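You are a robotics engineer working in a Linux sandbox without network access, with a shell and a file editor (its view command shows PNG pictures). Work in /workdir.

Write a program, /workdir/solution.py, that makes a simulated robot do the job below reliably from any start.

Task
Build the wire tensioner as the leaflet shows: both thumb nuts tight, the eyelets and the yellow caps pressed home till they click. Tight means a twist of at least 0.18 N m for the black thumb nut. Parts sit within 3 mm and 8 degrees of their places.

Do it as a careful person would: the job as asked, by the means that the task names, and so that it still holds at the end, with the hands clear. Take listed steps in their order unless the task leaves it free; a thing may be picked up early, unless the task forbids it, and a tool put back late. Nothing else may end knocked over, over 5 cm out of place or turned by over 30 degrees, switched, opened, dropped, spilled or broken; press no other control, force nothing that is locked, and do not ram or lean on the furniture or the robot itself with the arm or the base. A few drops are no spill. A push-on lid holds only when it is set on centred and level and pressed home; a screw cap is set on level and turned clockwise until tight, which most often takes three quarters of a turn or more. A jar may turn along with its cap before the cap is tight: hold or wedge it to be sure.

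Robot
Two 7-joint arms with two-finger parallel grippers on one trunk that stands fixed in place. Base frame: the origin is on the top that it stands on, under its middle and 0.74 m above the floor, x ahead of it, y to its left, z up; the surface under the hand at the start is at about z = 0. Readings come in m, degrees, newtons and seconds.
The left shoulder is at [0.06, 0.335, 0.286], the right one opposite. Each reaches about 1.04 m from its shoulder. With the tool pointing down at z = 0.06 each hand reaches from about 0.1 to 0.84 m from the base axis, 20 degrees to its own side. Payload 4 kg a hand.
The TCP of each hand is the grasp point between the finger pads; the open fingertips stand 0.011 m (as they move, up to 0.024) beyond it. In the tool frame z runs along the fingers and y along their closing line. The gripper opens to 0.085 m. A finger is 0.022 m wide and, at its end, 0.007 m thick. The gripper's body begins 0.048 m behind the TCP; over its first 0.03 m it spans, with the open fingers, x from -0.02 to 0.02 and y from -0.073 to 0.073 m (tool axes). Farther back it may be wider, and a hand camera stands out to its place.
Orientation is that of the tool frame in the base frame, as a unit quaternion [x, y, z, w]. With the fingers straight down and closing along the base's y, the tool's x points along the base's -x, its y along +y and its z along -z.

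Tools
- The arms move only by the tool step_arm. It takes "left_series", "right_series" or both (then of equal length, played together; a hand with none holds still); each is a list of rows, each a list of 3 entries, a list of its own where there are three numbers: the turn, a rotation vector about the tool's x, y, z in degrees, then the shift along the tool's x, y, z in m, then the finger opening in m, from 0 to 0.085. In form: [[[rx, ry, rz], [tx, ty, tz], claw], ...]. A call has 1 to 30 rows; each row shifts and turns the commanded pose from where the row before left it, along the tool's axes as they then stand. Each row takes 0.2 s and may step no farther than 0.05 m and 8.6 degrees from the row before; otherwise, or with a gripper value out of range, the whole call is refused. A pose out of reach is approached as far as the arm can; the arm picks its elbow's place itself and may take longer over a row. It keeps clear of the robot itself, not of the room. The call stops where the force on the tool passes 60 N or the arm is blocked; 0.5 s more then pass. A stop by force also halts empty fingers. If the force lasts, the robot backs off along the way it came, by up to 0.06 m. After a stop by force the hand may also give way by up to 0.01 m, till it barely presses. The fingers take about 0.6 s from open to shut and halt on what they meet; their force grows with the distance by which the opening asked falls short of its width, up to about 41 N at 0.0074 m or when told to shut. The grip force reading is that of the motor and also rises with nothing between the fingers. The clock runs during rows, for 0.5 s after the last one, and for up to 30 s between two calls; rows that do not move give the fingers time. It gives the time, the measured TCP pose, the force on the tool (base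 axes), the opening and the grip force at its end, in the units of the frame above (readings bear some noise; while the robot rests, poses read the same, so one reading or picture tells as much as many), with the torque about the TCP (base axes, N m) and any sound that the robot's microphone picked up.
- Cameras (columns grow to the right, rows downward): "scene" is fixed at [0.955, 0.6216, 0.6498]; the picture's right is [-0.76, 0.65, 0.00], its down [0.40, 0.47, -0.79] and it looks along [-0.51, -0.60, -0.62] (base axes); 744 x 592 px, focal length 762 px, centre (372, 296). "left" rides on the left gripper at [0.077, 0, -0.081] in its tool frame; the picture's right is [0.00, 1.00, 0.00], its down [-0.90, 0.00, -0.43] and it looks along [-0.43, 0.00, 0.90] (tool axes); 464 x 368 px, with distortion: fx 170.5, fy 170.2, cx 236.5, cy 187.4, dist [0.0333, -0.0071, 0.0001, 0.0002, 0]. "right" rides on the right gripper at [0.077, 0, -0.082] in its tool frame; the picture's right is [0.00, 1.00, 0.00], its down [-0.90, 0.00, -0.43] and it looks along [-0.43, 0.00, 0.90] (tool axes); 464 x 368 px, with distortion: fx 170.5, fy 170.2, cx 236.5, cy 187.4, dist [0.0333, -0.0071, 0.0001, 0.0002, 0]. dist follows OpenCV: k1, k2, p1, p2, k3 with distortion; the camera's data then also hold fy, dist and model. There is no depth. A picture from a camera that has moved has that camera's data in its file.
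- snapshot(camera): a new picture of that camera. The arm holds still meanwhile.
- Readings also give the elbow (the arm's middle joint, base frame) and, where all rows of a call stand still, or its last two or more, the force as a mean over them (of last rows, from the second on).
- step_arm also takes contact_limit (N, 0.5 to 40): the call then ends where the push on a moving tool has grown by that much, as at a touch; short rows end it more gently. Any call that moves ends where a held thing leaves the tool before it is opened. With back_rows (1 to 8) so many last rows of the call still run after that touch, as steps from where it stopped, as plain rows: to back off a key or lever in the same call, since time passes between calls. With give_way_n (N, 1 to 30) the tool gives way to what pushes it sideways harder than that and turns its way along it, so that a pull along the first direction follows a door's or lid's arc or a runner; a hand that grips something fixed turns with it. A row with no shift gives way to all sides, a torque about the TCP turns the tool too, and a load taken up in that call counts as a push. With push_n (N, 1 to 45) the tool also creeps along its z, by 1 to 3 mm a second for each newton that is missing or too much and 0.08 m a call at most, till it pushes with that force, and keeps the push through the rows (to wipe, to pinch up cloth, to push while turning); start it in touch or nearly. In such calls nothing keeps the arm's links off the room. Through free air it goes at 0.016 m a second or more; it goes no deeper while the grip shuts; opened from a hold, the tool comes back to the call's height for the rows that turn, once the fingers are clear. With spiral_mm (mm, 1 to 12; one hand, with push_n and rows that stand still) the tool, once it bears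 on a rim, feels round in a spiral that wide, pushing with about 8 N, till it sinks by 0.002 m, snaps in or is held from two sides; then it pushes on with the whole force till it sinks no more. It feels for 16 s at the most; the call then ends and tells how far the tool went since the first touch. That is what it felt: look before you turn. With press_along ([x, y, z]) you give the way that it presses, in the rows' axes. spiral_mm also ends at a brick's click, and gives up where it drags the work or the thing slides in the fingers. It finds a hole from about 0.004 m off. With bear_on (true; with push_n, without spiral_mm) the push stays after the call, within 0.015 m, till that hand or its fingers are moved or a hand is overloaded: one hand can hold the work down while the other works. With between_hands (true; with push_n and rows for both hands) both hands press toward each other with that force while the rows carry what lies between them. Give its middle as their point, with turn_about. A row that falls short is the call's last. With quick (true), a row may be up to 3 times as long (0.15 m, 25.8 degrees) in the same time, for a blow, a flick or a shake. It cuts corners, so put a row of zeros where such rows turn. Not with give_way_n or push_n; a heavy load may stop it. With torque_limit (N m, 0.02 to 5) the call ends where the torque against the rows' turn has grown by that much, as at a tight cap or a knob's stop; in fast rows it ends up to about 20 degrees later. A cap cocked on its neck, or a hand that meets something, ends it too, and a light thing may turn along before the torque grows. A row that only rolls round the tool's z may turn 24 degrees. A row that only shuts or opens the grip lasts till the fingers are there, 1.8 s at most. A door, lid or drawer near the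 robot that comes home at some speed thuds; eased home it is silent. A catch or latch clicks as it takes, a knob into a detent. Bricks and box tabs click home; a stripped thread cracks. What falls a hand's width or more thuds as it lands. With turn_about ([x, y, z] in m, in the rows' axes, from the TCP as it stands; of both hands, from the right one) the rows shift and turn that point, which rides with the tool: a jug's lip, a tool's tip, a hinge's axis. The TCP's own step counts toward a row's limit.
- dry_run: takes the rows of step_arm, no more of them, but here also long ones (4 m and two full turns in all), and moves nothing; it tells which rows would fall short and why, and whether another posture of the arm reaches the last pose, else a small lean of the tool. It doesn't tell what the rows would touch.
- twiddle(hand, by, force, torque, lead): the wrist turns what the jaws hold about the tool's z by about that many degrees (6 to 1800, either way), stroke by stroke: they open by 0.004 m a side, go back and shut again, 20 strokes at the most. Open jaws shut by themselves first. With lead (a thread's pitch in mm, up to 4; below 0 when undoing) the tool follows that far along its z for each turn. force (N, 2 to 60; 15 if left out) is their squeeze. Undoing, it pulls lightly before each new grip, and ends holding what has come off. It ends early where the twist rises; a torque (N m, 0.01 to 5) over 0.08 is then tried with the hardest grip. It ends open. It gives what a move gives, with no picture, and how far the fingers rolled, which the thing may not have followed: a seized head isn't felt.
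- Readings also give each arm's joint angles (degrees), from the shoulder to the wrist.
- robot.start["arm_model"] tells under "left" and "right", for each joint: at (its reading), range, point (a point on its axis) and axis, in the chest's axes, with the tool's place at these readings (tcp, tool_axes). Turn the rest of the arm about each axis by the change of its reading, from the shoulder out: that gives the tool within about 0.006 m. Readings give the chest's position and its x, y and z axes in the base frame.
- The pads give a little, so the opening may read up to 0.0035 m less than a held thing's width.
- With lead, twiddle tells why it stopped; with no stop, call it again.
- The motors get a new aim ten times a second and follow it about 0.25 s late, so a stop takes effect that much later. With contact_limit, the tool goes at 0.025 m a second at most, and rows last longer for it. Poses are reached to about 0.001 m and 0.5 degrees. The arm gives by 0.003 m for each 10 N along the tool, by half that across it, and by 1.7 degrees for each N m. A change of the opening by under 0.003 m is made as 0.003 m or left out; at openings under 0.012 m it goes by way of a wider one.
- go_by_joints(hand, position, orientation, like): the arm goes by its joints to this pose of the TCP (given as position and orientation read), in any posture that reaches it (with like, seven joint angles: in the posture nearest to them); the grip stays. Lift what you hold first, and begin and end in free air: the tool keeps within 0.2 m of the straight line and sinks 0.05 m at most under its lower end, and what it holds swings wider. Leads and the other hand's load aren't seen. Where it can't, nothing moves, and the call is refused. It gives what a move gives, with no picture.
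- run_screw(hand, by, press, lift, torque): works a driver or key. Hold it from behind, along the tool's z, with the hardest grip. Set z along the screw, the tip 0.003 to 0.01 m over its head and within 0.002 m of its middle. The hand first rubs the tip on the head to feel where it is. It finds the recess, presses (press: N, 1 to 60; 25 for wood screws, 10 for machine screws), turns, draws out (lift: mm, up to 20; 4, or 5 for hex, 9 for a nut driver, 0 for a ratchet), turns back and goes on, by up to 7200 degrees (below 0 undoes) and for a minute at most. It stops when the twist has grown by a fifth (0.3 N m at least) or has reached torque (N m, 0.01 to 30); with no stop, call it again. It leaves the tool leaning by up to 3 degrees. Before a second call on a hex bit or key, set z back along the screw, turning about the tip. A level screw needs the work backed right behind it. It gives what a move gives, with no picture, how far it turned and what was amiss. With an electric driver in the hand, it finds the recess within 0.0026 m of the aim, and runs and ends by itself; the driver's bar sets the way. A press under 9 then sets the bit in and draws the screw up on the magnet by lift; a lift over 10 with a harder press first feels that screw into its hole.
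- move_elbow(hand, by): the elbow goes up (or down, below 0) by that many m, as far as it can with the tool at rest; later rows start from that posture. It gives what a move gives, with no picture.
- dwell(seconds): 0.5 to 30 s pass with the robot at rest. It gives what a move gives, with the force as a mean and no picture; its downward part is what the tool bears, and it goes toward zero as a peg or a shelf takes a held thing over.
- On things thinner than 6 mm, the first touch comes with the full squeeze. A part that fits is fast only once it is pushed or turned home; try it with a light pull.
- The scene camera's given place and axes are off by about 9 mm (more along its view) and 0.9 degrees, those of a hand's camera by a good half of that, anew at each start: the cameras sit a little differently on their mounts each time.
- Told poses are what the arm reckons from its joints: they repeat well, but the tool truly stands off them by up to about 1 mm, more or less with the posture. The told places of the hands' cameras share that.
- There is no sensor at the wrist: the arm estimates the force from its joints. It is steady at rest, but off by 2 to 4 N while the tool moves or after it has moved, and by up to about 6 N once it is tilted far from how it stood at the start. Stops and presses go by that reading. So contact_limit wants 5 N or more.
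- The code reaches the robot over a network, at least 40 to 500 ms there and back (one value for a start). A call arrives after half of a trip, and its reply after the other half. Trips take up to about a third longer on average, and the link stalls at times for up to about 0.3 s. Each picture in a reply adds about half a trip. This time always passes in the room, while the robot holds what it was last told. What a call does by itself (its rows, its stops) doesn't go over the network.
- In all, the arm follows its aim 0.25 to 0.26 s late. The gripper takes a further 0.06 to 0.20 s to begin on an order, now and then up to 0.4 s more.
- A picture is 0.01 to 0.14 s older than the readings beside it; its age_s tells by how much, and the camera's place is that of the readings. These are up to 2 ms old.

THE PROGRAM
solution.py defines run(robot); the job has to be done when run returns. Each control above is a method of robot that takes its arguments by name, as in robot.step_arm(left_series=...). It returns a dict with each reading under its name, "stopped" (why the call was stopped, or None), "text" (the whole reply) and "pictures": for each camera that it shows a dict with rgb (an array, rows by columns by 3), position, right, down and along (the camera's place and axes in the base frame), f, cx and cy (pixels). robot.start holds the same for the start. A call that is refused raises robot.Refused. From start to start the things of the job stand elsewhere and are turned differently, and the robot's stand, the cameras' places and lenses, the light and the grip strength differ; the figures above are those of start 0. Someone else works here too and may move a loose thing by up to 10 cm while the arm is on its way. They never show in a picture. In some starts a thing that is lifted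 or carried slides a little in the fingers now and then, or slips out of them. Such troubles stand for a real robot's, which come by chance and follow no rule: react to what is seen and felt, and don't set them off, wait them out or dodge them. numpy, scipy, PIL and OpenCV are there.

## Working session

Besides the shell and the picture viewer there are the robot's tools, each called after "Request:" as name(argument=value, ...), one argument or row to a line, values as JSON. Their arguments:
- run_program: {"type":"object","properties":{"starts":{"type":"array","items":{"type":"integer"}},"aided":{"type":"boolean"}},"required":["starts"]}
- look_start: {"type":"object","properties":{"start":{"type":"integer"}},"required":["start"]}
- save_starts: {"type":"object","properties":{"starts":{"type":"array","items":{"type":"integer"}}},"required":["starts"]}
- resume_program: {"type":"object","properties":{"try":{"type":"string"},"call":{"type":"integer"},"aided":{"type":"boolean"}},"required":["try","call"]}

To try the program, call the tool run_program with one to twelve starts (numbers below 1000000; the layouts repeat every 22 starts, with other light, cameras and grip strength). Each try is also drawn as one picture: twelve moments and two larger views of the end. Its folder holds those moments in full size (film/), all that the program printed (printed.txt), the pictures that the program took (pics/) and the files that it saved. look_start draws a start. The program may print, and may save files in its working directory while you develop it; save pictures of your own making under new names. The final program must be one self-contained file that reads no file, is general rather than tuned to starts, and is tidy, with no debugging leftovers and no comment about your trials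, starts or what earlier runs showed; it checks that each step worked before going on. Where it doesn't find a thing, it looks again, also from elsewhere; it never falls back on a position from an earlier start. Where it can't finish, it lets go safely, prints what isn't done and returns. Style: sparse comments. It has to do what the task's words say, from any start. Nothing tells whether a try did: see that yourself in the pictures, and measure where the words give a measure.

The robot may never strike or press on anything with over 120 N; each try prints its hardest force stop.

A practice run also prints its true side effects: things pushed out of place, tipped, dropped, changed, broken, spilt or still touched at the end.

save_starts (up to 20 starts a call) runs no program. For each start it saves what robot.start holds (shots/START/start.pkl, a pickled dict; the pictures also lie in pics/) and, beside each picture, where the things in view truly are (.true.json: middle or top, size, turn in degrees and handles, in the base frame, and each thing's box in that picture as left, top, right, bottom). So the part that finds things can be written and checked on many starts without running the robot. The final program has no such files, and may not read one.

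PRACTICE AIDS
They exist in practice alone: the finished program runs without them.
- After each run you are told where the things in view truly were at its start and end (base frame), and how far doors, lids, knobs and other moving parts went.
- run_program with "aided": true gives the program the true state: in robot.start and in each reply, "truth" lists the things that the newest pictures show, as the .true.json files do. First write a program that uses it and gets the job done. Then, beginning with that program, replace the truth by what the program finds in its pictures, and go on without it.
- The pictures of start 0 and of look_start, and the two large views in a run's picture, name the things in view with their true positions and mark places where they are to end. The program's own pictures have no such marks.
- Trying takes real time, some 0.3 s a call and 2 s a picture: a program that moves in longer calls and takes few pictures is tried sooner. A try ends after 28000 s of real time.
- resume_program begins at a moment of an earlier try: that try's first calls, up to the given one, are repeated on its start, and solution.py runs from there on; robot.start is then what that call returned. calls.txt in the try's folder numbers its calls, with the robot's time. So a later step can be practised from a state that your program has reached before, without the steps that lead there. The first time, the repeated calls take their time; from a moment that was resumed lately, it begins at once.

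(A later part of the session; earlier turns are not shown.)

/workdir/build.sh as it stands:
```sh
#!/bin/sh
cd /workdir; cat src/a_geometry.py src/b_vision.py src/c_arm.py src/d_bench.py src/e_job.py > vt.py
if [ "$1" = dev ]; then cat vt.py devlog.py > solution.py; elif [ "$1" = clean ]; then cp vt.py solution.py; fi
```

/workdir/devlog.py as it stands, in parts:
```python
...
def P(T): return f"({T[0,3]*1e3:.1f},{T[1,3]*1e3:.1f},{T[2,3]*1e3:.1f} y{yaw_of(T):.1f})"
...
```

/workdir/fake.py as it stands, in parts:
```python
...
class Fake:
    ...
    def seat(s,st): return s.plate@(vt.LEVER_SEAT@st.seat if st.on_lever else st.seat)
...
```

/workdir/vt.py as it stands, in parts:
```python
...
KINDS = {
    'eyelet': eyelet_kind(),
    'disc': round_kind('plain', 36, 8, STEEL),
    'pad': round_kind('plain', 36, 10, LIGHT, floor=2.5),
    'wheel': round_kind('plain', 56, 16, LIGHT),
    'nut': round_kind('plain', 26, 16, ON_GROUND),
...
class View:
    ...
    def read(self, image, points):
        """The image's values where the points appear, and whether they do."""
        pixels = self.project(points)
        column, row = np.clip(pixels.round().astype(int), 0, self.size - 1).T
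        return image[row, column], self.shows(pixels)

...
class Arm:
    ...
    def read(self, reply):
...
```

```bash
cd /workdir; cat fake.py devlog.py tr.py
```

```text
"""A rough local stand-in for the robot, to shake out the logic."""
import pickle,sys,time,json,importlib
import numpy as np, cv2
from numpy.linalg import inv,norm
from scipy.spatial.transform import Rotation
import vt
from vt import frame,carry,raised,nudge,block,cylinder,MM,KINDS,STEPS,Chain,View,distance_to,gap,turn
from tr import truth
COL={'eyelet':(215,35,35),'disc':(165,168,170),'pad':(245,245,240),'wheel':(190,190,190),'nut':(48,48,50),'lever':(240,130,40),'pulley':(245,160,190),'cap':(245,210,40)}
class Obj:
    def __init__(s,kind,pose): s.kind,s.pose,s.step,s.home,s.turned=kind,pose,None,False,0
    def parts(s):
        K=KINDS[s.kind]; out=[(p,COL[s.kind]) for p in K.prisms]
        if s.kind=='eyelet': out+=[(cylinder(-10,0,7,0,13),(240,240,240))]
        if s.kind=='lever': out+=[(cylinder(-41.5,0,3.5,9,10.05),(60,35,15)),(cylinder(-11.5,0,3.2,7,8.05),(60,35,15))]; out[3]=(out[3][0],(150,150,150))
        if K.is_round and s.kind!='cap': out+=[(cylinder(0,0,3.5,1,K.height*1e3+.05),(60,60,60))]
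        return out
def cast(o,d,p):
    x,y,a,b,r,z0,z1=p; o=o-(x,y,0)
    with np.errstate(all='ignore'):
        t0,t1=(z0-o[2])/d[...,2],(z1-o[2])/d[...,2]; lo,hi=np.minimum(t0,t1),np.maximum(t0,t1); top=lo.copy()
        if r:
            A=d[...,0]**2+d[...,1]**2; B=o[0]*d[...,0]+o[1]*d[...,1]; D=np.sqrt(B*B-A*(o[0]**2+o[1]**2-r*r))
            lo=np.maximum(lo,(-B-D)/A); hi=np.minimum(hi,(-B+D)/A)
        else:
            for k,h in((0,a),(1,b)):
                t0,t1=(-h-o[k])/d[...,k],(h-o[k])/d[...,k]; lo=np.maximum(lo,np.minimum(t0,t1)); hi=np.minimum(hi,np.maximum(t0,t1))
        return np.where((lo<hi)&(lo>0),lo,np.inf),lo==top
class Fake:
    class Refused(Exception): pass
    def __init__(s,n,trouble=0,seed=0):
        s.rng=np.random.default_rng(n+1000*seed); s.trouble=trouble; s.start=st=pickle.load(open(f'shots/{n}/start.pkl','rb')); s.t=0; s.calls=0; s.pics=0; s.bad=[]; s.text=[]
        T=truth(n); s.objs=[]
        s.leaflet=vt.find_leaflet([View(p) for p in st['pictures'].values()])
        for t in T:
            k=t['name'].split()[-1].replace('arm','lever'); P=frame(*t['centre'][:2],0,t['yaw'])
            if k=='plate': s.plate=P
            elif k!='leaflet': s.objs.append(Obj(k,P))
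        for k in KINDS:
            while sum(o.kind==k for o in s.objs)<sum(p.kind==k for p in STEPS): s.objs.append(Obj(k,s.freeplace(s.plate[:3,3],.3)))
        s.ch={h:Chain(st['arm_model'][h],frame(*st['chest position'])) for h in('left','right')}
        s.q={h:np.radians(st[h+'_joint angles']) for h in s.ch}; s.cmd={h:s.tool(h) for h in s.ch}; s.open={h:.085 for h in s.ch}; s.held={h:None for h in s.ch}; s.f={h:0. for h in s.ch}
        s.cam={h:inv(s.tool(h))@View(st['pictures'][h]).told for h in s.ch}; s.err={h:np.r_[s.rng.normal(0,.002,3),s.rng.normal(0,.004,3)] for h in s.ch}; s.rays={}
    def freeplace(s,c,r,skip=None):
        b=vt.Bench(); b.leaflet=s.leaflet
        while True:
            p=c*(1,1,0)+np.r_[s.rng.uniform(-r,r,2),0]
            if distance_to([(o.pose,KINDS[o.kind].prisms,0) for o in s.objs if o is not skip]+[(s.plate,vt.PLATE,0)]+b.fixtures(),p)>.055 and p[0]>.05: return frame(*p,s.rng.uniform(0,360))
            r*=1.01
    def tool(s,h): return s.ch[h].forward(s.q[h][None])[0][0]
    def reply(s,stopped=None,**k):
        s.calls+=1; r=dict(stopped=stopped,text='\n'.join(s.text),time=s.t,pictures={}); s.text=[]
        for h in s.ch:
            T=s.tool(h); r.update({h+'_position':T[:3,3].round(4).tolist(),h+'_orientation':Rotation.from_matrix(T[:3,:3]).as_quat().round(3).tolist(),h+'_joint angles':np.degrees(s.q[h]).round(1).tolist(),h+'_ft_force':[0,0,s.f[h]],h+'_opening':s.open[h],h+'_grasp_force':0})
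        r.update(k); return r
    def scenery(s):
        L=s.leaflet; face=L@frame(pitch=-55)
        out=[(s.plate,p,(25,60,150) if i==0 else (150,150,150)) for i,p in enumerate(vt.PLATE)]+[(s.plate,p+(0,0,0,0,0,-1e-4,5e-5),(235,235,235)) for p in vt.LABELS]
        out+=[(face,block(161.5,0,323,420,-2,0),(235,235,230))]+[(face,block(x,y,30,60,-1,.1),(90,130,210)) for x in(45,135,225) for y in(-155,-52,52,155)]
        b=vt.Bench(); b.leaflet=L
        out+=[(P,p,(170,170,170)) for P,ps,_ in vt.ROBOT+b.fixtures()[-1:] for p in ps]
        out+=[(o.pose,p,c) for o in s.objs for p,c in o.parts()]
        for h in s.ch:
            T=s.tool(h); w=s.open[h]*500; e=vt.tip_length(s.open[h])*1e3
            out+=[(T,block(0,y*(w+3.5),22,7,e-38,e),(40,40,40)) for y in(-1,1)]+[(T,block(0,y*(w+12),24,14,-80,e-8),(40,40,40)) for y in(-1,1)]+[(T,block(0,0,40,130,-130,-48),(40,40,40)),(T,cylinder(0,0,46,-330,-130),(220,220,220))]
            out+=[(P,ps[0]*(1,1,1,1,.8,1,1),(220,220,220)) for P,ps,_ in s.ch[h].solids(s.q[h])[1:]]
        return out
    def snapshot(s,camera):
        s.pics+=1; s.t+=.4; p=dict(s.start['pictures'][camera]); v=View(p); H,W=v.image.shape[:2]; S=2 if camera!='scene' else 1
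        if camera!='scene':
            told=s.tool(camera)@s.cam[camera]; p.update(position=told[:3,3],right=told[:3,0],down=told[:3,1],along=told[:3,2]); v.pose=told@nudge(s.err[camera])
        if camera not in s.rays:
            u,w=np.meshgrid((np.arange(W*S)+.5)/S-.5,(np.arange(H*S)+.5)/S-.5); K=np.array([[v.focal[0],0,v.centre[0]],[0,v.focal[1],v.centre[1]],[0,0,1]])
            f=cv2.undistortPoints(np.stack([u,w],-1).reshape(-1,1,2),K,v.lens).reshape(H*S,W*S,2); s.rays[camera]=np.dstack([f,np.ones((H*S,W*S))]).astype(np.float32)
        R=s.rays[camera]; dz=R@v.pose[2,:3].astype(np.float32)
        depth=np.where(dz<-1e-3,-v.pose[2,3]/np.minimum(dz,-1e-3),1e3).astype(np.float32); im=np.empty((H*S,W*S,3),np.float32); im[:]=(60,145,100)
        for P,pr,c in s.scenery():
            x,y,a,b,r,z0,z1=pr; n=2 if max(a,b,z1-z0)<.04 else 7
            pts=carry(P,np.c_[tuple(vt.grid(np.linspace(x-a-r,x+a+r,n),np.linspace(y-b-r,y+b+r,n),np.linspace(z0,z1,n)))]); px=v.project(pts); ok=px[:,0]>-9e3
            if not ok.any(): continue
            lo,hi=((px.min(0)-4)*S).astype(int).clip(0),((px.max(0)+4)*S).astype(int).clip(0)
            if not ok.all():
                if not v.shows(px,-60).any(): continue
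                lo,hi=(0,0),(W*S,H*S)
            sl=np.s_[lo[1]:hi[1],lo[0]:hi[0]]; M=(inv(P)@v.pose).astype(np.float32)
            if not depth[sl].size: continue
            t,top=cast(M[:3,3].astype(float),R[sl]@M[:3,:3].T,pr); hit=t<depth[sl]; depth[sl][hit]=t[hit]; im[sl][hit]=np.where(top[hit,None],1,.8)*c
        im=cv2.GaussianBlur(cv2.resize(im,(W,H),interpolation=cv2.INTER_AREA),(0,0),.5)+s.rng.normal(0,2,(H,W,3)); p['rgb']=im.clip(0,255).astype(np.uint8); s.last=p['rgb']
        return s.reply(pictures={camera:p})
    def seat(s,st): return s.plate@(vt.LEVER_SEAT@st.seat if st.on_lever else st.seat)
    def support(s,o,P):
        """lowest allowed shift down for the held part, and the step it is on"""
        if o.step: return (P[2,3]-s.seat(o.step)[2,3]-(0 if o.home else o.step.rest)),o.step,0
        for st in STEPS:
            S=s.seat(st)
            if st.kind==o.kind and not any(b.step is st for b in s.objs) and norm(S[:2,3]-P[:2,3])<.01 and abs(S[2,2]-abs(P[2,2]))<.1:
                e=norm(S[:2,3]-P[:2,3]); h=P[2,3]-S[2,3]; s.miss=S[:3,3]-P[:3,3]
                return (h-st.rest,st,e) if e<.0007 or h<st.entry-.001 else (h-st.entry,None,e)
        return P[2,3]-(.013 if P[2,2]<-.9 else 0),None,0
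    def track(s,h,q,a,b):
        for T in vt.line(a,b,.02):
            for _ in range(3):
                C,pts,ax=s.ch[h].forward(q[None]); e=np.r_[T[:3,3]-C[0,:3,3],Rotation.from_matrix(T[:3,:3]@C[0,:3,:3].T).as_rotvec()]; J=np.c_[np.cross(ax[0],C[0,:3,3]-pts[0]),ax[0]]
                q=np.clip(q+(J@np.linalg.solve(J.T@J+1e-5*np.eye(6),e)).clip(-.3,.3),*s.ch[h].limits)
        return q
    def row(s,T,r): return T@nudge(np.r_[r[1],np.radians(r[0])])
    def dry_run(s,**k):
        (h,rows),=[(n[:-7],v) for n,v in k.items()]; assert len(rows)<=30; q,T=s.q[h],s.cmd[h]
        for r in rows:
            N=s.row(T,r); q=s.track(h,q,T,N); T=N
            if gap(s.ch[h].forward(q[None])[0][0],T)>.003: return dict(text='would fall short')
        return dict(text='every row is in reach')
    def check(s,h):
        b=vt.Bench(); b.leaflet=s.leaflet; o='left' if h=='right' else 'right'; c,r=s.ch[h].spheres(s.q[h][None],vt.hand_spheres(s.open[h])); T=s.tool(h)
        groups={'fix':b.fixtures(),'arm':s.ch[o].solids(s.q[o]),'plate':[(s.plate,vt.PLATE,0)],'thing':[(x.pose,KINDS[x.kind].prisms,0) for x in s.objs if not(s.held[h] and s.held[h][0] is x) and gap(x.pose,T)<.2 and not (x.step and s.open[h]<.002)]}
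        for n,g in groups.items():
            d=(distance_to([(P,p,0) for P,p,_ in g],c)-r).min()
            if d<-.002: s.bad.append((round(s.t),h,n,round(float(d)*1e3)))
    def claw(s,h,w):
        T=s.tool(h)
        if s.held[h]:
            o=s.held[h][0]
            if w>s.open[h]:
                s.held[h]=None; s.open[h]=w; d,st,e=s.support(o,o.pose)
                if st and d<.003: o.step=st; o.pose=raised(s.seat(st),0 if o.home or not st.rest else st.rest)
                else:
                    if d>.003 or e: s.bad.append((round(s.t),'dropped',o.kind,round(d*1e3)))
                    o.pose=frame(*o.pose[:2,3],0,vt.yaw_of(o.pose))
            return
        if w<s.open[h]-.002:
            e=vt.tip_length(.02); x,z,y=np.meshgrid(np.linspace(-.011,.011,9),np.linspace(e-.03,e,21),np.linspace(-s.open[h]/2,s.open[h]/2,171),indexing='ij'); pts=np.stack([x,y,z],-1)
            for o in s.objs:
                if gap(o.pose,T)<.09 and not o.step:
                    ins=distance_to([(inv(T)@o.pose,KINDS[o.kind].prisms,0)],pts)<0
                    if ins.any():
                        a,b=y[ins].min(),y[ins].max(); G=inv(T)@o.pose; G[1,3]-=(a+b)/2; s.held[h]=[o,G]; s.open[h]=.025 if o.kind=='pad' else b-a; o.pose=T@G; return
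        s.open[h]=w
    def step_arm(s,contact_limit=None,push_n=None,spiral_mm=None,press_along=None,**k):
        (h,rows),=[(n[:-7],v) for n,v in k.items()]; stopped=None
        if not 1<=len(rows)<=30 or any(norm(r[0])>8.6 or norm(r[1])>.05 or not 0<=r[2]<=.085 for r in rows): raise Exception('bad rows '+str(rows))
        if s.trouble and len(rows)>6 and not s.held[h] and not contact_limit and s.rng.random()<.03*s.trouble:
            o=s.rng.choice([o for o in s.objs if not o.step]+[None])
            if o: o.pose=s.freeplace(o.pose[:3,3],.08,o); print('   * moved',o.kind)
        if spiral_mm:
            s.t+=10; d,st,e=s.support(s.held[h][0],s.held[h][0].pose); print('   * spiral',round(e*1e3,1))
            if e<.004: N=s.cmd[h].copy(); N[:3,3]+=s.miss*(1,1,0)-(0,0,.002); rows=[[[0,0,0],(inv(s.cmd[h])@N)[:3,3],rows[0][2]]]
        for r in rows:
            s.t+=.2; s.claw(h,r[2]); N=s.cmd[h]=s.row(s.cmd[h],r); s.f[h]=0.; o=s.held[h] and s.held[h][0]; d=1
            if o: d,st,e=s.support(o,N@s.held[h][1])
            elif s.open[h]<.002:
                for x in s.objs:
                    tip=carry(N,np.array([[0,0,.0237]]))[0]; top=x.pose[2,3]+(.02 if x.kind=='eyelet' else .014)
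                    if x.step and x.kind in('cap','eyelet') and norm(tip[:2]-x.pose[:2,3])<.012: o,st,d=x,x.step,tip[2]-top
            if d<0:
                s.f[h]=-d/.0003
                if st and o.kind in('cap','eyelet') and not o.home and s.f[h]>25 and not contact_limit and (not s.held[h] or s.rng.random()>.2*s.trouble):
                    o.home,o.step=True,st; s.text.append('heard: snap'); d+=st.rest; o.pose=s.seat(st); s.f[h]=-d/.0003
                N=raised(N,-d)
                if contact_limit or s.f[h]>60: stopped='touch'; s.cmd[h]=N; s.f[h]=0.
            s.q[h]=s.track(h,s.q[h],s.tool(h),N); T=s.tool(h)
            if gap(T,N)>.003: s.text.append('out of reach'); s.cmd[h]=T; s.bad.append((round(s.t),h,'short')); break
            if s.held[h]:
                o=s.held[h][0]; o.pose=T@s.held[h][1]
                if s.trouble and len(rows)>6 and not contact_limit:
                    x=s.rng.random()
                    if x<.004*s.trouble: s.held[h][1]=frame(.002,0,.001)@s.held[h][1]; print('   * slid',o.kind)
                    elif x<.008*s.trouble: o.pose=s.freeplace(o.pose[:3,3],.05,o); s.held[h]=None; s.open[h]=0.; stopped='the held thing left the tool'; print('   * dropped',o.kind)
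            s.check(h)
            if stopped: break
        s.t+=.7; return s.reply(stopped)
    def move_elbow(s,hand,by):
        s.t+=2; ch=s.ch[hand]; T=s.tool(hand); q=s.q[hand]
        while abs(q[2])>.4:
            n=ch.settle((q-np.eye(7)[2]*.05*np.sign(q[2]))[None],T)[0]
            if not (abs(n)<ch.limits[1]).all() or abs(n[2])>abs(q[2])-1e-3: break
            q=n
        s.q[hand]=q; return s.reply()
    def go_by_joints(s,hand,position,orientation,like):
        s.t+=8; s.q[hand]=np.radians(like); s.cmd[hand]=s.tool(hand); return s.reply()
    def twiddle(s,hand,by,lead,torque):
        T=s.tool(hand); o=min((o for o in s.objs if o.kind=='nut'),key=lambda o:gap(o.pose,T)); n=min(by,2160-o.turned); o.turned+=n; s.t+=12+n/15
        if norm(o.pose[:2,3]-T[:2,3])>.002: s.bad.append('twiddle off')
        o.pose=raised(o.pose,-n/360e3); o.home=o.turned>=2160; s.cmd[hand]=raised(T,-n/360e3); s.q[hand]=s.track(hand,s.q[hand],T,s.cmd[hand]); s.open[hand]=.0385
        return s.reply('the twist at the wrist rose to the torque asked for' if n<by else None)
if __name__=='__main__':
    import os
    trouble=float(os.environ.get('TROUBLE',0))
    if os.environ.get('LOG'): exec(open('devlog.py').read().replace("open('log.txt','w',buffering=1)","sys.stdout"),vt.__dict__)
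    for n in map(int,sys.argv[1:]):
        t0=time.time(); F=Fake(n,trouble); print('== start',n,flush=True)
        vt.run(F)
        print('   RESULT',n,'ok' if all(o.step and (o.home or not o.step.rest) for o in F.objs) else 'FAILED','t',round(F.t),'calls',F.calls,'pics',F.pics,'cpu',round(time.time()-t0),F.bad[:6],flush=True)


# ---- development log
import sys, time, functools, os, pickle, traceback
_log = open('log.txt','w',buffering=1)
_state = {'t': 0, 'n': 0, 't0': time.time(), 'views': [], 'truth': None}
_print = print
def L(*a): _print(f"[{_state['n']} {_state['t']:.0f}s]", *a, file=_log)
def print(*a): L('!!', *a); _log is sys.stdout or _print(f"[{_state['t']:.0f}]", *a)
def P(T): return f"({T[0,3]*1e3:.1f},{T[1,3]*1e3:.1f},{T[2,3]*1e3:.1f} y{yaw_of(T):.1f})"
def TP(T): return f"({T[0,3]*1e3:.0f},{T[1,3]*1e3:.0f},{T[2,3]*1e3:.0f} h{yaw_of(T):.0f} t{np.degrees(np.arcsin(T[2,0])):.0f})"
def wrap(cls, name, before=None, after=None):
    f = getattr(cls, name)
    @functools.wraps(f)
    def g(*a, **k):
        if before: before(*a, **k)
        r = f(*a, **k)
        if after: after(r, *a, **k)
        return r
    setattr(cls, name, g)
def _call(r, arm, control, **k):
    _state['t'] = r['time']; _state['n'] += 1
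    if r.get('truth'): _state['truth'] = r['truth']
    extra = [x[:150] for x in r['text'].split('\n') if x and not x.startswith(('left_', 'right_', 'time', 'chest', 'left joints', 'right joints'))]
    if control == 'snapshot':
        p = dict(r['pictures'][arm.side]); p['rgb'] = cv2.imencode('.png', p['rgb'])[1]
        if _log is not sys.stdout:
            with open('views.pkl', 'ab') as f: pickle.dump(dict(n=_state['n'], side=arm.side, picture=p, mount=arm.mount, pose=arm.pose, load=arm.load and (arm.load.kind, arm.load.pose), truth=r.get('truth'), where=[s.name for s in traceback.extract_stack()[-12:] if s.name != 'g']), f)
    elif extra or control != 'step_arm' or len(k) > 1 or abs(arm.push) > 8:
        L('   ', control, {a: b for a, b in k.items() if a in ('contact_limit', 'push_n', 'by')}, P(arm.pose), 'F', r[arm.side + '_ft_force'], 'op', arm.opening, 'q', np.degrees(arm.joints).round().astype(int).tolist() if control != 'step_arm' or any('reach' in e for e in extra) else '', [e.replace('the force on the tool changed by as much as was asked', 'TOUCH').split('; the comm')[0] for e in extra])
wrap(Arm, 'call', after=_call)
wrap(Arm, 'allows', after=lambda r, arm, poses: r or L('    dry run refused', TP(poses[-1]), arm.robot.dry_run(**{arm.side + '_series': arm.rows(poses[::-(len(poses) // 31 + 1)][::-1])})['text'][:260]))
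wrap(Pilot, 'fly', after=lambda r, s, arm, stops: L('  flew', arm.side, TP(arm.pose), np.degrees(arm.joints).round().astype(int).tolist()))
wrap(Builder, 'attempt', before=lambda s, step: L('STEP', step.name, 'real', round(time.time() - _state['t0'])))
wrap(Builder, 'choose_pick', after=lambda p, s, step: L('  pick', p.arm.side, p.thing.kind, P(p.thing.pose), TP(p.pose), 'direct' if p.direct else 'aside', f'e{p.effort:.1f} s{p.thing.support:.2f} w{p.thing.whiteness:.2f}'))
wrap(Builder, 'take', after=lambda r, s, p: L('  took', P(p.thing.pose), f's{p.thing.support:.2f} op {p.arm.opening*1e3:.1f}', 'in hand', ((p.arm.load.pose - inv(p.grip.pose))[:3, 3] * 1e3).round(1)))
wrap(Builder, 'sight_load', after=lambda r, s, arm, v: L(f'    load shift {r[0]*1e3:.2f} s{r[1]:.2f}'))
wrap(Builder, 'height_on_seat', after=lambda r, s, step, v: L('    height', r and round(r * 1e3, 1)))
wrap(Builder, 'follow_plate', after=lambda r, s, arm: L('    plate', P(s.bench.plate), 'lever', P(inv(LEVER_SEAT) @ s.bench.lever) if s.bench.lever is not LEVER_SEAT else ''))
wrap(Builder, 'locate_plate', after=lambda r, s, arm, *a, **k: L('  located', len(r), P(s.bench.plate), (arm.mount[:3] * 1e3).round(1), np.degrees(arm.mount[3:]).round(2)))
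wrap(Builder, 'get_bearings', after=lambda r, s: L('BEARINGS', s.bench.leaflet is not None and P(s.bench.leaflet), '; '.join(f'{t.kind or t.colour} {t.pose[0,3]*1e3:.0f},{t.pose[1,3]*1e3:.0f}' for t in s.bench.things)))
wrap(Builder, 'set_aside', after=lambda r, s, arm, step: L('  aside', TP(arm.pose)))
wrap(Arm, 'let_go', before=lambda arm: L('    let go, part at', P(arm.pose @ arm.load.pose)))
import json,glob,pickle,numpy as np
def truth(s):
    out=[]
    for c in ['scene','left','right']:
        for t in json.load(open(f'shots/{s}/pics/000_{c}.true.json'))['things']:
            if not any(o['name']==t['name'] and np.allclose(o['centre'],t['centre'],atol=2e-3) for o in out): out.append(t)
    return out
if __name__=='__main__':
    for s in range(22):
        T=truth(s); st=pickle.load(open(f'shots/{s}/start.pkl','rb'))
        print(s,len(T),'L',st['left_position'],st['left_orientation'],'R',st['right_position'],st['right_orientation'])
        print('   ','; '.join(f"{t['name'].split()[-1]} {t['centre'][0]:.2f},{t['centre'][1]:.2f}"+(f" y{t['yaw']:.0f}" if t['name'].split()[-1] in('plate','eyelet','arm') else '')+(f" t{t['tilt']}" if t['tilt'] not in (0,90) else '') for t in T))
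```

```bash
cd /workdir; python - <<'E'
s=open('fake.py').read()
s=s.replace("""            S=s.seat(st)
            if st.kind==o.kind and""","""            S=s.seat(st)
            if o.kind=='eyelet' and S[:3,2]@P[:3,2]<0: S=S@KINDS['eyelet'].turns[1]
            if st.kind==o.kind and""")
open('fake.py','w').write(s)
E
./build.sh; LOG=1 timeout 550 python fake.py 0 > f0.txt 2>&1; grep -v "step_arm\|flew" f0.txt | head -150
```

```text
== start 0
[1 2s]     move_elbow {'by': 0.2} (421.0,-184.3,265.5 y180.0) F [0, 0, 0.0] op 0.085 q [4, 15, -23, 98, 6, 68, 152] []
[10 20s]   located 4 (466.0,102.0,0.0 y-9.0) [ 0.3 -0.2  1.3] [ 0.03 -0.12  0.08]
[19 41s]     move_elbow {'by': 0.2} (403.9,164.1,147.8 y-45.0) F [0, 0, 0.0] op 0.085 q [74, 53, 22, 58, 2, 77, -105] []
[20 41s]   located 4 (466.0,102.0,0.0 y-9.0) [ 2.6  1.9 -1.4] [-0.28 -0.14  0.05]
[24 48s] BEARINGS (552.0,-171.2,0.0 y-90.6) nut 614,283; wheel 798,-7; disc 683,38; disc 594,-65; nut 526,-35; lever 193,242; cap 250,113; eyelet 155,-18; pulley 247,2; cap 279,-148; pad 495,-99; cap 145,169; pulley 192,124; pad 772,129; eyelet 74,-56
[24 48s] STEP eyelet in the IN slot real 5
[24 48s]   pick right eyelet (155.1,-18.0,0.0 y91.2) (155,-19,28 h91 t-15) aside e4.2 s0.94 w0.74
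[30 55s]     load shift 0.09 s1.00
[31 57s]   took (155.0,-17.9,0.0 y90.9) s0.94 op 21.8 in hand [-0.1  0.   0. ]
[35 64s]     let go, part at (425.1,-50.0,0.0 y-0.0)
[38 66s]   aside (434,-50,106 h0 t-15)
[38 66s]   pick right eyelet (425.0,-49.9,0.0 y0.3) (411,-50,26 h0 t45) direct e2.2 s0.94 w0.87
[40 72s]     move_elbow {'by': 0.2} (382.4,-50.1,94.6 y0.2) F [0, 0, 0.0] op 0.035 q [108, 49, 56, 136, -21, -8, -49] []
[45 77s]     load shift 0.05 s0.94
[46 78s]   took (424.9,-49.9,0.0 y0.0) s0.94 op 21.8 in hand [0. 0. 0.]
[48 86s]     move_elbow {'by': 0.2} (282.7,95.7,99.8 y170.9) F [0, 0, 0.0] op 0.021823529411764707 q [103, 46, 22, 104, 43, 46, 50] []
[49 86s]     plate (466.1,102.0,-0.0 y-9.0) lever 
[49 86s]     load shift 0.13 s0.94
[57 94s]     let go, part at (336.7,87.0,23.1 y20.5)
[60 97s]     plate (466.0,102.0,0.1 y-9.0) lever 
[60 97s]     height -0.2
[60 97s] STEP eyelet in the OUT slot real 8
[60 97s]   pick left eyelet (74.0,-55.8,0.0 y48.4) (78,-59,26 h-42 t-30) aside e5.5 s0.93 w0.87
[67 113s]     load shift -0.02 s0.96
[68 115s]   took (74.1,-56.1,0.0 y48.3) s0.94 op 39.9 in hand [0. 0. 0.]
[72 122s]     let go, part at (424.9,-50.0,-0.0 y135.1)
[75 125s]   aside (443,-32,101 h45 t-30)
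[75 125s]   pick right eyelet (425.0,-50.0,0.0 y134.9) (435,-60,27 h-45 t-35) direct e3.3 s0.94 w0.87
[78 134s]     move_elbow {'by': 0.2} (450.5,-75.7,100.5 y-45.1) F [0, 0, 0.0] op 0.035 q [27, 48, 22, 88, -45, 77, -30] []
[83 139s]     load shift -0.37 s0.89
[84 140s]   took (424.8,-50.0,0.0 y134.6) s0.91 op 21.8 in hand [-0.   0.  -0.1]
[86 147s]     move_elbow {'by': 0.2} (551.2,139.1,93.6 y-9.1) F [0, 0, 0.0] op 0.021823529411764707 q [77, 59, 22, 82, 58, 41, -122] []
[87 147s] !! the plate is not where it was
[87 147s] STEP eyelet in the OUT slot real 10
[95 161s]     move_elbow {'by': 0.2} (472.0,76.0,169.0 y90.0) F [0, 0, 0.0] op 0.021823529411764707 q [33, 45, -23, 68, 17, 70, 34] []
[98 165s]     move_elbow {'by': 0.2} (534.2,45.9,147.8 y135.0) F [0, 0, 0.0] op 0.021823529411764707 q [19, 54, -23, 58, -1, 75, 102] []
[99 166s]   located 4 (466.0,102.0,0.0 y-9.0) [ 2.6  1.9 -1.4] [-0.28 -0.14  0.05]
[103 172s]     let go, part at (425.0,-49.9,-0.0 y-29.9)
[106 175s]   aside (394,-32,100 h150 t-35)
[106 175s]   pick right eyelet (424.8,-49.9,0.0 y-30.1) (412,-42,27 h150 t-40) direct e2.9 s0.91 w0.87
[112 181s]     load shift -0.16 s0.89
[113 182s]   took (424.9,-49.9,0.0 y-29.9) s0.91 op 21.8 in hand [-0.  0.  0.]
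[115 190s]     move_elbow {'by': 0.2} (553.7,138.7,97.6 y-9.0) F [0, 0, 0.0] op 0.021823529411764707 q [75, 57, 23, 80, 49, 39, -111] []
[116 190s]     plate (465.8,102.2,-0.2 y-9.1) lever 
[116 190s]     load shift -0.09 s0.89
[124 198s]     let go, part at (610.4,129.8,23.0 y128.8)
[127 201s]     plate (466.0,102.2,0.0 y-9.1) lever 
[127 201s]     height -0.3
[127 201s] STEP lower steel disc real 14
[127 201s]   pick right disc (593.8,-64.7,0.0 y0.0) (594,-65,24 h30 t0) direct e1.1 s0.69 w0.67
[133 209s]     load shift -0.03 s0.66
[134 210s]   took (594.1,-64.9,0.0 y0.0) s0.69 op 35.7 in hand [-0.   0.   0.1]
[136 215s]     move_elbow {'by': 0.2} (386.6,79.5,148.0 y50.9) F [0, 0, 0.0] op 0.03574117647058824 q [38, 40, -22, 83, 16, 60, -13] []
[137 215s]     plate (466.0,102.0,0.0 y-9.0) lever 
[137 215s]     load shift -0.04 s0.75
[140 221s]     let go, part at (386.5,79.2,14.0 y50.9)
[143 224s]     plate (466.0,102.0,0.0 y-9.0) lever 
[143 224s]     height -0.1
[143 224s] STEP lower pad real 15
[143 224s]   pick right pad (493.2,-97.6,0.0 y0.0) (493,-98,25 h30 t0) direct e0.9 s0.88 w0.93
[149 231s]     load shift -0.08 s0.50
[150 232s]   took (495.0,-96.9,0.0 y0.0) s0.69 op 25.0 in hand [ 0.  0. -0.]
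[152 235s]     plate (466.0,101.9,-0.0 y-9.0) lever 
[152 235s]     load shift -0.10 s0.50
[155 240s]     let go, part at (386.4,79.2,22.0 y50.9)
[158 243s]     plate (466.0,101.9,0.0 y-9.0) lever 
[158 243s]     height -0.1
[158 243s] STEP upper pad real 17
[158 243s]   pick left pad (774.4,127.9,0.0 y0.0) (772,129,27 h-15 t15) aside e3.9 s0.91 w0.99
[165 256s]     load shift -0.23 s0.47
[166 258s]   took (772.2,127.9,0.0 y0.0) s0.78 op 25.0 in hand [0.1 0.  0. ]
[168 263s]     move_elbow {'by': 0.2} (428.4,-37.3,105.5 y-105.1) F [0, 0, 0.0] op 0.025 q [22, 40, -23, 95, 1, 41, 65] []
[171 267s]     let go, part at (425.0,-50.0,0.0 y-105.1)
[174 270s]   aside (428,-37,106 h-105 t15)
[174 270s]   pick left pad (425.3,-49.4,0.0 y0.0) (425,-49,25 h-45 t0) direct e1.0 s0.81 w1.00
[180 277s]     load shift -0.05 s0.50
[181 279s]   took (425.2,-49.8,0.0 y0.0) s0.66 op 25.0 in hand [-0.   0.   0.1]
[183 281s]     plate (466.0,102.0,0.1 y-9.0) lever 
[183 281s]     load shift -0.10 s0.50
[186 286s]     let go, part at (386.5,79.1,32.0 y-39.0)
[189 288s]     plate (466.0,102.0,0.0 y-9.0) lever 
[189 288s]     height -0.1
[189 288s] STEP upper steel disc real 19
[189 288s]   pick left disc (682.9,38.2,0.0 y0.0) (683,38,24 h-30 t0) direct e1.4 s0.69 w0.67
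[195 296s]     load shift -0.10 s0.75
[196 297s]   took (683.1,37.9,0.0 y0.0) s0.69 op 35.7 in hand [-0.  0. -0.]
[198 300s]     plate (466.0,102.0,0.0 y-9.0) lever 
[198 300s]     load shift -0.07 s0.78
[201 304s]     let go, part at (386.5,79.1,42.0 y-39.0)
[204 307s]     plate (466.0,102.0,0.0 y-9.0) lever 
[204 307s]     height 0.1
[204 307s] STEP tension wheel real 20
[204 307s]   pick left wheel (798.0,-6.9,0.0 y0.0) (795,-5,24 h-30 t25) aside e3.9 s0.91 w0.77
[210 315s]     load shift 0.03 s1.00
[211 316s]   took (798.0,-7.0,0.0 y0.0) s1.00 op 55.6 in hand [0.1 0.  0. ]
[213 322s]     move_elbow {'by': 0.2} (435.2,-32.5,100.1 y-120.0) F [0, 0, 0.0] op 0.05560588235294117 q [16, 44, -23, 92, -13, 46, 97] []
[216 326s]     let go, part at (425.1,-50.0,-0.0 y-120.0)
[219 328s]   aside (435,-32,100 h-120 t25)
[219 328s]   pick left wheel (425.2,-50.0,0.0 y0.0) (425,-50,21 h-45 t0) direct e1.0 s1.00 w0.78
[225 337s]     load shift -0.06 s0.94
[226 338s]   took (425.2,-50.1,0.0 y0.0) s0.88 op 55.6 in hand [-0.  0.  0.]
[228 340s]     plate (466.0,102.0,0.1 y-9.0) lever 
[228 340s]     load shift -0.01 s0.94
[231 345s]     let go, part at (458.9,133.5,14.0 y-24.0)
[234 348s]     plate (466.0,102.0,0.0 y-9.0) lever 
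[234 348s]     height 0.0
[234 348s] STEP thumb nut over the discs real 22
[234 348s]   pick left nut (613.9,283.0,0.0 y0.0) (614,283,25 h0 t0) direct e1.1 s0.59 w0.19
[236 351s]     move_elbow {'by': 0.2} (613.8,283.2,105.3 y0.0) F [0, 0, 0.0] op 0.03900000000000001 q [17, 45, 22, 80, -18, 58, 9] []
[241 357s]     load shift 0.10 s0.34
[242 358s]   took (613.9,283.0,0.0 y0.0) s0.66 op 25.7 in hand [0. 0. 0.]
[244 361s]     plate (466.0,102.0,0.0 y-9.0) lever 
[244 361s]     load shift -0.03 s0.34
[247 364s]     let go, part at (386.5,79.1,56.0 y-39.0)
[250 367s]     plate (466.0,102.0,0.0 y-9.0) lever 
[250 367s]     height 5.9
[252 368s]     plate (466.0,102.0,0.0 y-9.0) lever 
[252 368s]     height 5.9
[255 435s]     twiddle {'by': 800} (386.5,79.2,80.0 y-39.0) F [0, 0, 0.0] op 0.0385 q [45, 32, 11, 112, -10, 37, 11] []
[256 501s]     twiddle {'by': 800} (386.5,79.2,77.8 y-39.0) F [0, 0, 0.0] op 0.0385 q [45, 33, 11, 112, -10, 37, 12] []
[257 550s]     twiddle {'by': 800} (386.5,79.2,76.2 y-39.0) F [0, 0, 0.0] op 0.0385 q [45, 33, 11, 112, -10, 37, 12] []
[258 562s]     twiddle {'by': 90} (386.5,79.2,76.2 y-39.0) F [0, 0, 0.0] op 0.0385 q [45, 33, 11, 112, -10, 37, 12] []
[261 564s]     plate (466.0,102.0,-0.0 y-9.0) lever 
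[261 564s]     height -0.1
[261 564s] STEP thumb nut over the wheel real 24
[261 564s]   pick left nut (526.0,-35.0,0.0 y0.0) (526,-35,25 h-45 t0) direct e1.2 s0.62 w0.19
[267 571s]     load shift -0.05 s0.34
[268 573s]   took (526.0,-35.1,0.0 y0.0) s0.66 op 25.7 in hand [0. 0. 0.]
[270 575s]     plate (465.9,102.0,-0.0 y-9.0) lever 
[270 575s]     load shift -0.00 s0.28
[273 578s]     let go, part at (458.8,133.6,36.0 y-24.0)
[276 581s]     plate (466.0,102.0,-0.0 y-9.0) lever 
[276 581s]     height 5.9
[278 582s]     plate (466.0,102.0,0.0 y-9.0) lever 
[278 582s]     height 6.0
[281 649s]     twiddle {'by': 800} (458.8,133.5,60.1 y-23.9) F [0, 0, 0.0] op 0.0385 q [36, 38, 15, 106, -14, 38, 11] []
[282 715s]     twiddle {'by': 800} (458.8,133.5,57.8 y-23.9) F [0, 0, 0.0] op 0.0385 q [36, 38, 14, 106, -15, 38, 11] []
[283 764s]     twiddle {'by': 800} (458.8,133.5,56.3 y-23.9) F [0, 0, 0.0] op 0.0385 q [36, 38, 14, 106, -15, 38, 11] []
[284 776s]     twiddle {'by': 90} (458.8,133.5,56.3 y-23.9) F [0, 0, 0.0] op 0.0385 q [36, 38, 14, 106, -15, 38, 11] []
[287 778s]     plate (466.0,102.0,0.0 y-9.0) lever 
[287 778s]     height -0.1
[287 778s] STEP dancer arm real 26
[287 778s]   pick right lever (213.4,224.1,0.0 y138.9) (213,224,26 h139 t0) aside e4.3 s0.32 w0.93
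[290 789s]     move_elbow {'by': 0.2} (214.0,224.4,105.9 y138.9) F [0, 0, 0.0] op 0.029 q [63, 49, -22, 74, 19, 61, 51] []
[291 789s] !! the lever needs another grip
[291 789s] STEP dancer arm real 26
[291 789s]   pick right lever (193.0,242.0,0.0 y140.0) (207,230,26 h-40 t0) direct e2.2 s0.81 w0.93
[297 800s]     load shift 0.03 s0.77
[298 801s]   took (193.0,242.1,0.0 y139.9) s0.81 op 15.9 in hand [-0.  0.  0.]
```

```bash
cd /workdir; tail -5 f0.txt; ./build.sh dev; (nohup python fake.py $(seq 1 21) > fall.txt 2>&1 &)
```

```text
[422 961s]     plate (465.9,102.0,-0.1 y-9.0) lever (-0.1,-0.1,0.0 y0.1)
[422 961s]     height -0.2
[423 966s]   flew left (272,588,250 h50 t0) [-36, 7, 17, 110, -2, 63, 4]
[423 966s] !! the tensioner is built
   RESULT 0 ok t 966 calls 426 pics 114 cpu 38 []
```

Request:
run_program(
  starts=[0,1,2,3],
  aided=true,
)

```text
start 0: the program crashed; ended at 11 s after 7 calls; force stops 0; side effects: none; picture: runs/013_start0/film.png
truly, at the start (base frame, m): tensioner plate middle [0.466, 0.102, 0.029], turned -9.0 degrees; steel pressure disc middle [0.683, 0.038, 0.004], turned 153.0 degrees; white wiper pad middle [0.495, -0.097, 0.005], turned -147.0 degrees; white wiper pad middle [0.772, 0.128, 0.005], turned 168.0 degrees; steel pressure disc middle [0.594, -0.065, 0.004], turned 114.0 degrees; tension wheel middle [0.798, -0.007, 0.008], turned -75.0 degrees; orange dancer arm middle [0.193, 0.242, 0.016], turned 140.0 degrees; pink guide pulley middle [0.247, 0.002, 0.006], turned -42.0 degrees; pink guide pulley middle [0.192, 0.124, 0.006], turned 137.0 degrees; black thumb nut middle [0.614, 0.283, 0.008], turned -116.0 degrees; black thumb nut middle [0.526, -0.035, 0.008], turned -145.0 degrees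; yellow retaining cap middle [0.145, 0.169, 0.007], turned -5.0 degrees; yellow retaining cap middle [0.25, 0.113, 0.007], turned 28.0 degrees; yellow retaining cap middle [0.279, -0.148, 0.007], turned -19.0 degrees; red wire eyelet middle [0.074, -0.056, 0.007], turned 48.0 degrees; red wire eyelet middle [0.155, -0.018, 0.007], turned 91.0 degrees
truly, at the end (base frame, m): tensioner plate middle [0.466, 0.102, 0.029], turned -9.0 degrees; steel pressure disc middle [0.683, 0.038, 0.004], turned 153.0 degrees; white wiper pad middle [0.495, -0.097, 0.005], turned -147.0 degrees; white wiper pad middle [0.772, 0.128, 0.005], turned 168.0 degrees; steel pressure disc middle [0.594, -0.065, 0.004], turned 114.0 degrees; tension wheel middle [0.798, -0.007, 0.008], turned -75.0 degrees; orange dancer arm middle [0.193, 0.242, 0.016], turned 140.0 degrees; pink guide pulley middle [0.247, 0.002, 0.006], turned -42.0 degrees; pink guide pulley middle [0.192, 0.124, 0.006], turned 137.0 degrees; black thumb nut middle [0.614, 0.283, 0.008], turned -116.0 degrees; black thumb nut middle [0.526, -0.035, 0.008], turned -145.0 degrees; yellow retaining cap middle [0.145, 0.169, 0.007], turned -5.0 degrees; yellow retaining cap middle [0.25, 0.113, 0.007], turned 28.0 degrees; yellow retaining cap middle [0.279, -0.148, 0.007], turned -19.0 degrees; red wire eyelet middle [0.074, -0.056, 0.007], turned 48.0 degrees; red wire eyelet middle [0.155, -0.018, 0.007], turned 91.0 degrees
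Traceback (most recent call last):
  File "solution.py", line 1458, in run
    if persist(builder.get_bearings, 3):
       ~~~~~~~^^^^^^^^^^^^^^^^^^^^^^^^^
  File "solution.py", line 1448, in persist
    action()
    ~~~~~~^^
  File "solution.py", line 1479, in g
    r = f(*a, **k)
  File "solution.py", line 1170, in get_bearings
    views += self.locate_plate(arm, bench.plate, calibrate=True)
             ~~~~~~~~~~~~~~~~~^^^^^^^^^^^^^^^^^^^^^^^^^^^^^^^^^^
  File "solution.py", line 1479, in g
    r = f(*a, **k)
  File "solution.py", line 1123, in locate_plate
    views = self.views_of_plate(arm, rough)
  File "solution.py", line 1117, in views_of_plate
    views.append(arm.view())
                 ~~~~~~~~^^
  File "solution.py", line 701, in view
    return View(self.call('snapshot', camera=self.side)['pictures'][self.side], self.mount)
                ~~~~~~~~~^^^^^^^^^^^^^^^^^^^^^^^^^^^^^^
  File "solution.py", line 1479, in g
    r = f(*a, **k)
  File "solution.py", line 697, in call
    self.read(reply)
    ~~~~~~~~~^^^^^^^
  File "solution.py", line 683, in read
    self.pose = frame_from(reply[self.side + '_position'],
                           ~~~~~^^^^^^^^^^^^^^^^^^^^^^^^^
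KeyError: 'left_position'

start 1: the program crashed; ended at 17 s after 9 calls; force stops 0; side effects: none; picture: runs/013_start1/film.png
truly, at the start (base frame, m): tensioner plate middle [0.295, 0.1, 0.029], turned -90.0 degrees; steel pressure disc middle [0.435, 0.176, 0.004], turned -158.0 degrees; white wiper pad middle [0.121, 0.131, 0.005], turned 15.0 degrees; white wiper pad middle [0.489, 0.397, 0.005], turned -39.0 degrees; steel pressure disc middle [0.091, 0.203, 0.004], turned 168.0 degrees; tension wheel middle [0.217, 0.344, 0.008], turned -173.0 degrees; orange dancer arm middle [0.231, -0.269, 0.016], turned 177.0 degrees; pink guide pulley middle [0.444, -0.285, 0.006], turned -130.0 degrees; pink guide pulley middle [0.465, -0.145, 0.006], turned 60.0 degrees; black thumb nut middle [0.327, 0.299, 0.008], turned -24.0 degrees; black thumb nut middle [0.403, 0.316, 0.008], turned 42.0 degrees; yellow retaining cap middle [0.276, -0.116, 0.007], turned 60.0 degrees; yellow retaining cap middle [0.495, 0.092, 0.007], turned -30.0 degrees; yellow retaining cap middle [0.112, 0.054, 0.007], turned -131.0 degrees; red wire eyelet middle [0.45, 0.195, 0.012], turned 45.0 degrees; red wire eyelet middle [0.426, -0.214, 0.007], turned 58.0 degrees
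truly, at the end (base frame, m): tensioner plate middle [0.295, 0.1, 0.029], turned -90.0 degrees; steel pressure disc middle [0.435, 0.176, 0.004], turned -158.0 degrees; white wiper pad middle [0.121, 0.131, 0.005], turned 15.0 degrees; white wiper pad middle [0.489, 0.397, 0.005], turned -39.0 degrees; steel pressure disc middle [0.091, 0.203, 0.004], turned 168.0 degrees; tension wheel middle [0.217, 0.344, 0.008], turned -173.0 degrees; orange dancer arm middle [0.231, -0.269, 0.016], turned 177.0 degrees; pink guide pulley middle [0.444, -0.285, 0.006], turned -130.0 degrees; pink guide pulley middle [0.465, -0.145, 0.006], turned 60.0 degrees; black thumb nut middle [0.327, 0.299, 0.008], turned -24.0 degrees; black thumb nut middle [0.403, 0.316, 0.008], turned 42.0 degrees; yellow retaining cap middle [0.276, -0.116, 0.007], turned 60.0 degrees; yellow retaining cap middle [0.495, 0.092, 0.007], turned -30.0 degrees; yellow retaining cap middle [0.112, 0.054, 0.007], turned -131.0 degrees; red wire eyelet middle [0.45, 0.195, 0.012], turned 45.0 degrees; red wire eyelet middle [0.426, -0.214, 0.007], turned 58.0 degrees
Traceback (most recent call last):
  File "solution.py", line 1458, in run
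    if persist(builder.get_bearings, 3):
       ~~~~~~~^^^^^^^^^^^^^^^^^^^^^^^^^
  File "solution.py", line 1448, in persist
    action()
    ~~~~~~^^
  File "solution.py", line 1479, in g
    r = f(*a, **k)
  File "solution.py", line 1170, in get_bearings
    views += self.locate_plate(arm, bench.plate, calibrate=True)
             ~~~~~~~~~~~~~~~~~^^^^^^^^^^^^^^^^^^^^^^^^^^^^^^^^^^
  File "solution.py", line 1479, in g
    r = f(*a, **k)
  File "solution.py", line 1123, in locate_plate
    views = self.views_of_plate(arm, rough)
  File "solution.py", line 1117, in views_of_plate
    views.append(arm.view())
                 ~~~~~~~~^^
  File "solution.py", line 701, in view
    return View(self.call('snapshot', camera=self.side)['pictures'][self.side], self.mount)
                ~~~~~~~~~^^^^^^^^^^^^^^^^^^^^^^^^^^^^^^
  File "solution.py", line 1479, in g
    r = f(*a, **k)
  File "solution.py", line 697, in call
    self.read(reply)
    ~~~~~~~~~^^^^^^^
  File "solution.py", line 683, in read
    self.pose = frame_from(reply[self.side + '_position'],
                           ~~~~~^^^^^^^^^^^^^^^^^^^^^^^^^
KeyError: 'left_position'

start 2: the program crashed; ended at 12 s after 8 calls; force stops 0; side effects: none; picture: runs/013_start2/film.png
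truly, at the start (base frame, m): tensioner plate middle [0.55, -0.055, 0.029], turned 0.0 degrees; steel pressure disc middle [0.362, -0.029, 0.004], turned 167.0 degrees; white wiper pad middle [0.333, -0.107, 0.005], turned -15.0 degrees; white wiper pad middle [0.478, -0.179, 0.005], turned -100.0 degrees; steel pressure disc middle [0.475, -0.291, 0.004], turned -44.0 degrees; tension wheel middle [0.49, 0.145, 0.008], turned -153.0 degrees; orange dancer arm middle [0.735, 0.139, 0.016], turned 96.0 degrees; pink guide pulley middle [0.632, 0.173, 0.006], turned -111.0 degrees; pink guide pulley middle [0.831, 0.04, 0.006], turned -118.0 degrees; black thumb nut middle [0.314, 0.029, 0.008], turned 7.0 degrees; black thumb nut middle [0.259, 0.019, 0.008], turned 64.0 degrees; yellow retaining cap middle [0.601, -0.199, 0.007], turned 5.0 degrees; yellow retaining cap middle [0.534, 0.074, 0.007], turned 60.0 degrees; yellow retaining cap middle [0.756, -0.213, 0.007], turned 156.0 degrees; red wire eyelet middle [0.69, -0.19, 0.007], turned -171.0 degrees; red wire eyelet middle [0.786, -0.07, 0.007], turned -25.0 degrees
truly, at the end (base frame, m): tensioner plate middle [0.55, -0.055, 0.029], turned 0.0 degrees; steel pressure disc middle [0.362, -0.029, 0.004], turned 167.0 degrees; white wiper pad middle [0.333, -0.107, 0.005], turned -15.0 degrees; white wiper pad middle [0.478, -0.179, 0.005], turned -100.0 degrees; steel pressure disc middle [0.475, -0.291, 0.004], turned -44.0 degrees; tension wheel middle [0.49, 0.145, 0.008], turned -153.0 degrees; orange dancer arm middle [0.735, 0.139, 0.016], turned 96.0 degrees; pink guide pulley middle [0.632, 0.173, 0.006], turned -111.0 degrees; pink guide pulley middle [0.831, 0.04, 0.006], turned -118.0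 degrees; black thumb nut middle [0.314, 0.029, 0.008], turned 7.0 degrees; yellow retaining cap middle [0.601, -0.199, 0.007], turned 5.0 degrees; yellow retaining cap middle [0.534, 0.074, 0.007], turned 60.0 degrees; yellow retaining cap middle [0.756, -0.213, 0.007], turned 156.0 degrees; red wire eyelet middle [0.69, -0.19, 0.007], turned -171.0 degrees; red wire eyelet middle [0.786, -0.07, 0.007], turned -25.0 degrees; leaflet middle [0.586, 0.338, 0.133], turned -4.0 degrees
Traceback (most recent call last):
  File "solution.py", line 1458, in run
    if persist(builder.get_bearings, 3):
       ~~~~~~~^^^^^^^^^^^^^^^^^^^^^^^^^
  File "solution.py", line 1448, in persist
    action()
    ~~~~~~^^
  File "solution.py", line 1479, in g
    r = f(*a, **k)
  File "solution.py", line 1170, in get_bearings
    views += self.locate_plate(arm, bench.plate, calibrate=True)
             ~~~~~~~~~~~~~~~~~^^^^^^^^^^^^^^^^^^^^^^^^^^^^^^^^^^
  File "solution.py", line 1479, in g
    r = f(*a, **k)
  File "solution.py", line 1123, in locate_plate
    views = self.views_of_plate(arm, rough)
  File "solution.py", line 1117, in views_of_plate
    views.append(arm.view())
                 ~~~~~~~~^^
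  File "solution.py", line 701, in view
    return View(self.call('snapshot', camera=self.side)['pictures'][self.side], self.mount)
                ~~~~~~~~~^^^^^^^^^^^^^^^^^^^^^^^^^^^^^^
  File "solution.py", line 1479, in g
    r = f(*a, **k)
  File "solution.py", line 697, in call
    self.read(reply)
    ~~~~~~~~~^^^^^^^
  File "solution.py", line 683, in read
    self.pose = frame_from(reply[self.side + '_position'],
                           ~~~~~^^^^^^^^^^^^^^^^^^^^^^^^^
KeyError: 'left_position'

start 3: the program crashed; ended at 17 s after 9 calls; force stops 0; side effects: none; picture: runs/013_start3/film.png
truly, at the start (base frame, m): tensioner plate middle [0.295, 0.0, 0.029], turned -90.0 degrees; steel pressure disc middle [0.319, 0.24, 0.004], turned -68.0 degrees; white wiper pad middle [0.404, 0.215, 0.005], turned -62.0 degrees; white wiper pad middle [0.491, -0.019, 0.005], turned -174.0 degrees; steel pressure disc middle [0.256, 0.255, 0.004], turned 64.0 degrees; tension wheel middle [0.463, 0.14, 0.008], turned -2.0 degrees; orange dancer arm middle [0.18, -0.301, 0.016], turned 99.0 degrees; pink guide pulley middle [0.419, -0.011, 0.006], turned -104.0 degrees; pink guide pulley middle [0.345, -0.321, 0.006], turned -124.0 degrees; black thumb nut middle [0.139, -0.004, 0.008], turned -46.0 degrees; black thumb nut middle [0.157, 0.1, 0.008], turned 95.0 degrees; yellow retaining cap middle [0.368, -0.246, 0.007], turned -169.0 degrees; yellow retaining cap middle [0.396, -0.128, 0.007], turned -68.0 degrees; yellow retaining cap middle [0.269, -0.301, 0.007], turned -122.0 degrees; red wire eyelet middle [0.42, 0.062, 0.007], turned 99.0 degrees; red wire eyelet middle [0.519, -0.241, 0.007], turned 160.0 degrees
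truly, at the end (base frame, m): tensioner plate middle [0.295, 0.0, 0.029], turned -90.0 degrees; steel pressure disc middle [0.319, 0.24, 0.004], turned -68.0 degrees; white wiper pad middle [0.404, 0.215, 0.005], turned -62.0 degrees; white wiper pad middle [0.491, -0.019, 0.005], turned -174.0 degrees; steel pressure disc middle [0.256, 0.255, 0.004], turned 64.0 degrees; tension wheel middle [0.463, 0.14, 0.008], turned -2.0 degrees; orange dancer arm middle [0.18, -0.301, 0.016], turned 99.0 degrees; pink guide pulley middle [0.419, -0.011, 0.006], turned -104.0 degrees; pink guide pulley middle [0.345, -0.321, 0.006], turned -124.0 degrees; black thumb nut middle [0.139, -0.004, 0.008], turned -46.0 degrees; black thumb nut middle [0.157, 0.1, 0.008], turned 95.0 degrees; yellow retaining cap middle [0.368, -0.246, 0.007], turned -169.0 degrees; yellow retaining cap middle [0.396, -0.128, 0.007], turned -68.0 degrees; yellow retaining cap middle [0.269, -0.301, 0.007], turned -122.0 degrees; red wire eyelet middle [0.42, 0.062, 0.007], turned 99.0 degrees; red wire eyelet middle [0.519, -0.241, 0.007], turned 160.0 degrees
Traceback (most recent call last):
  File "solution.py", line 1458, in run
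    if persist(builder.get_bearings, 3):
       ~~~~~~~^^^^^^^^^^^^^^^^^^^^^^^^^
  File "solution.py", line 1448, in persist
    action()
    ~~~~~~^^
  File "solution.py", line 1479, in g
    r = f(*a, **k)
  File "solution.py", line 1170, in get_bearings
    views += self.locate_plate(arm, bench.plate, calibrate=True)
             ~~~~~~~~~~~~~~~~~^^^^^^^^^^^^^^^^^^^^^^^^^^^^^^^^^^
  File "solution.py", line 1479, in g
    r = f(*a, **k)
  File "solution.py", line 1123, in locate_plate
    views = self.views_of_plate(arm, rough)
  File "solution.py", line 1117, in views_of_plate
    views.append(arm.view())
                 ~~~~~~~~^^
  File "solution.py", line 701, in view
    return View(self.call('snapshot', camera=self.side)['pictures'][self.side], self.mount)
                ~~~~~~~~~^^^^^^^^^^^^^^^^^^^^^^^^^^^^^^
  File "solution.py", line 1479, in g
    r = f(*a, **k)
  File "solution.py", line 697, in call
    self.read(reply)
    ~~~~~~~~~^^^^^^^
  File "solution.py", line 683, in read
    self.pose = frame_from(reply[self.side + '_position'],
                           ~~~~~^^^^^^^^^^^^^^^^^^^^^^^^^
KeyError: 'left_position'
```

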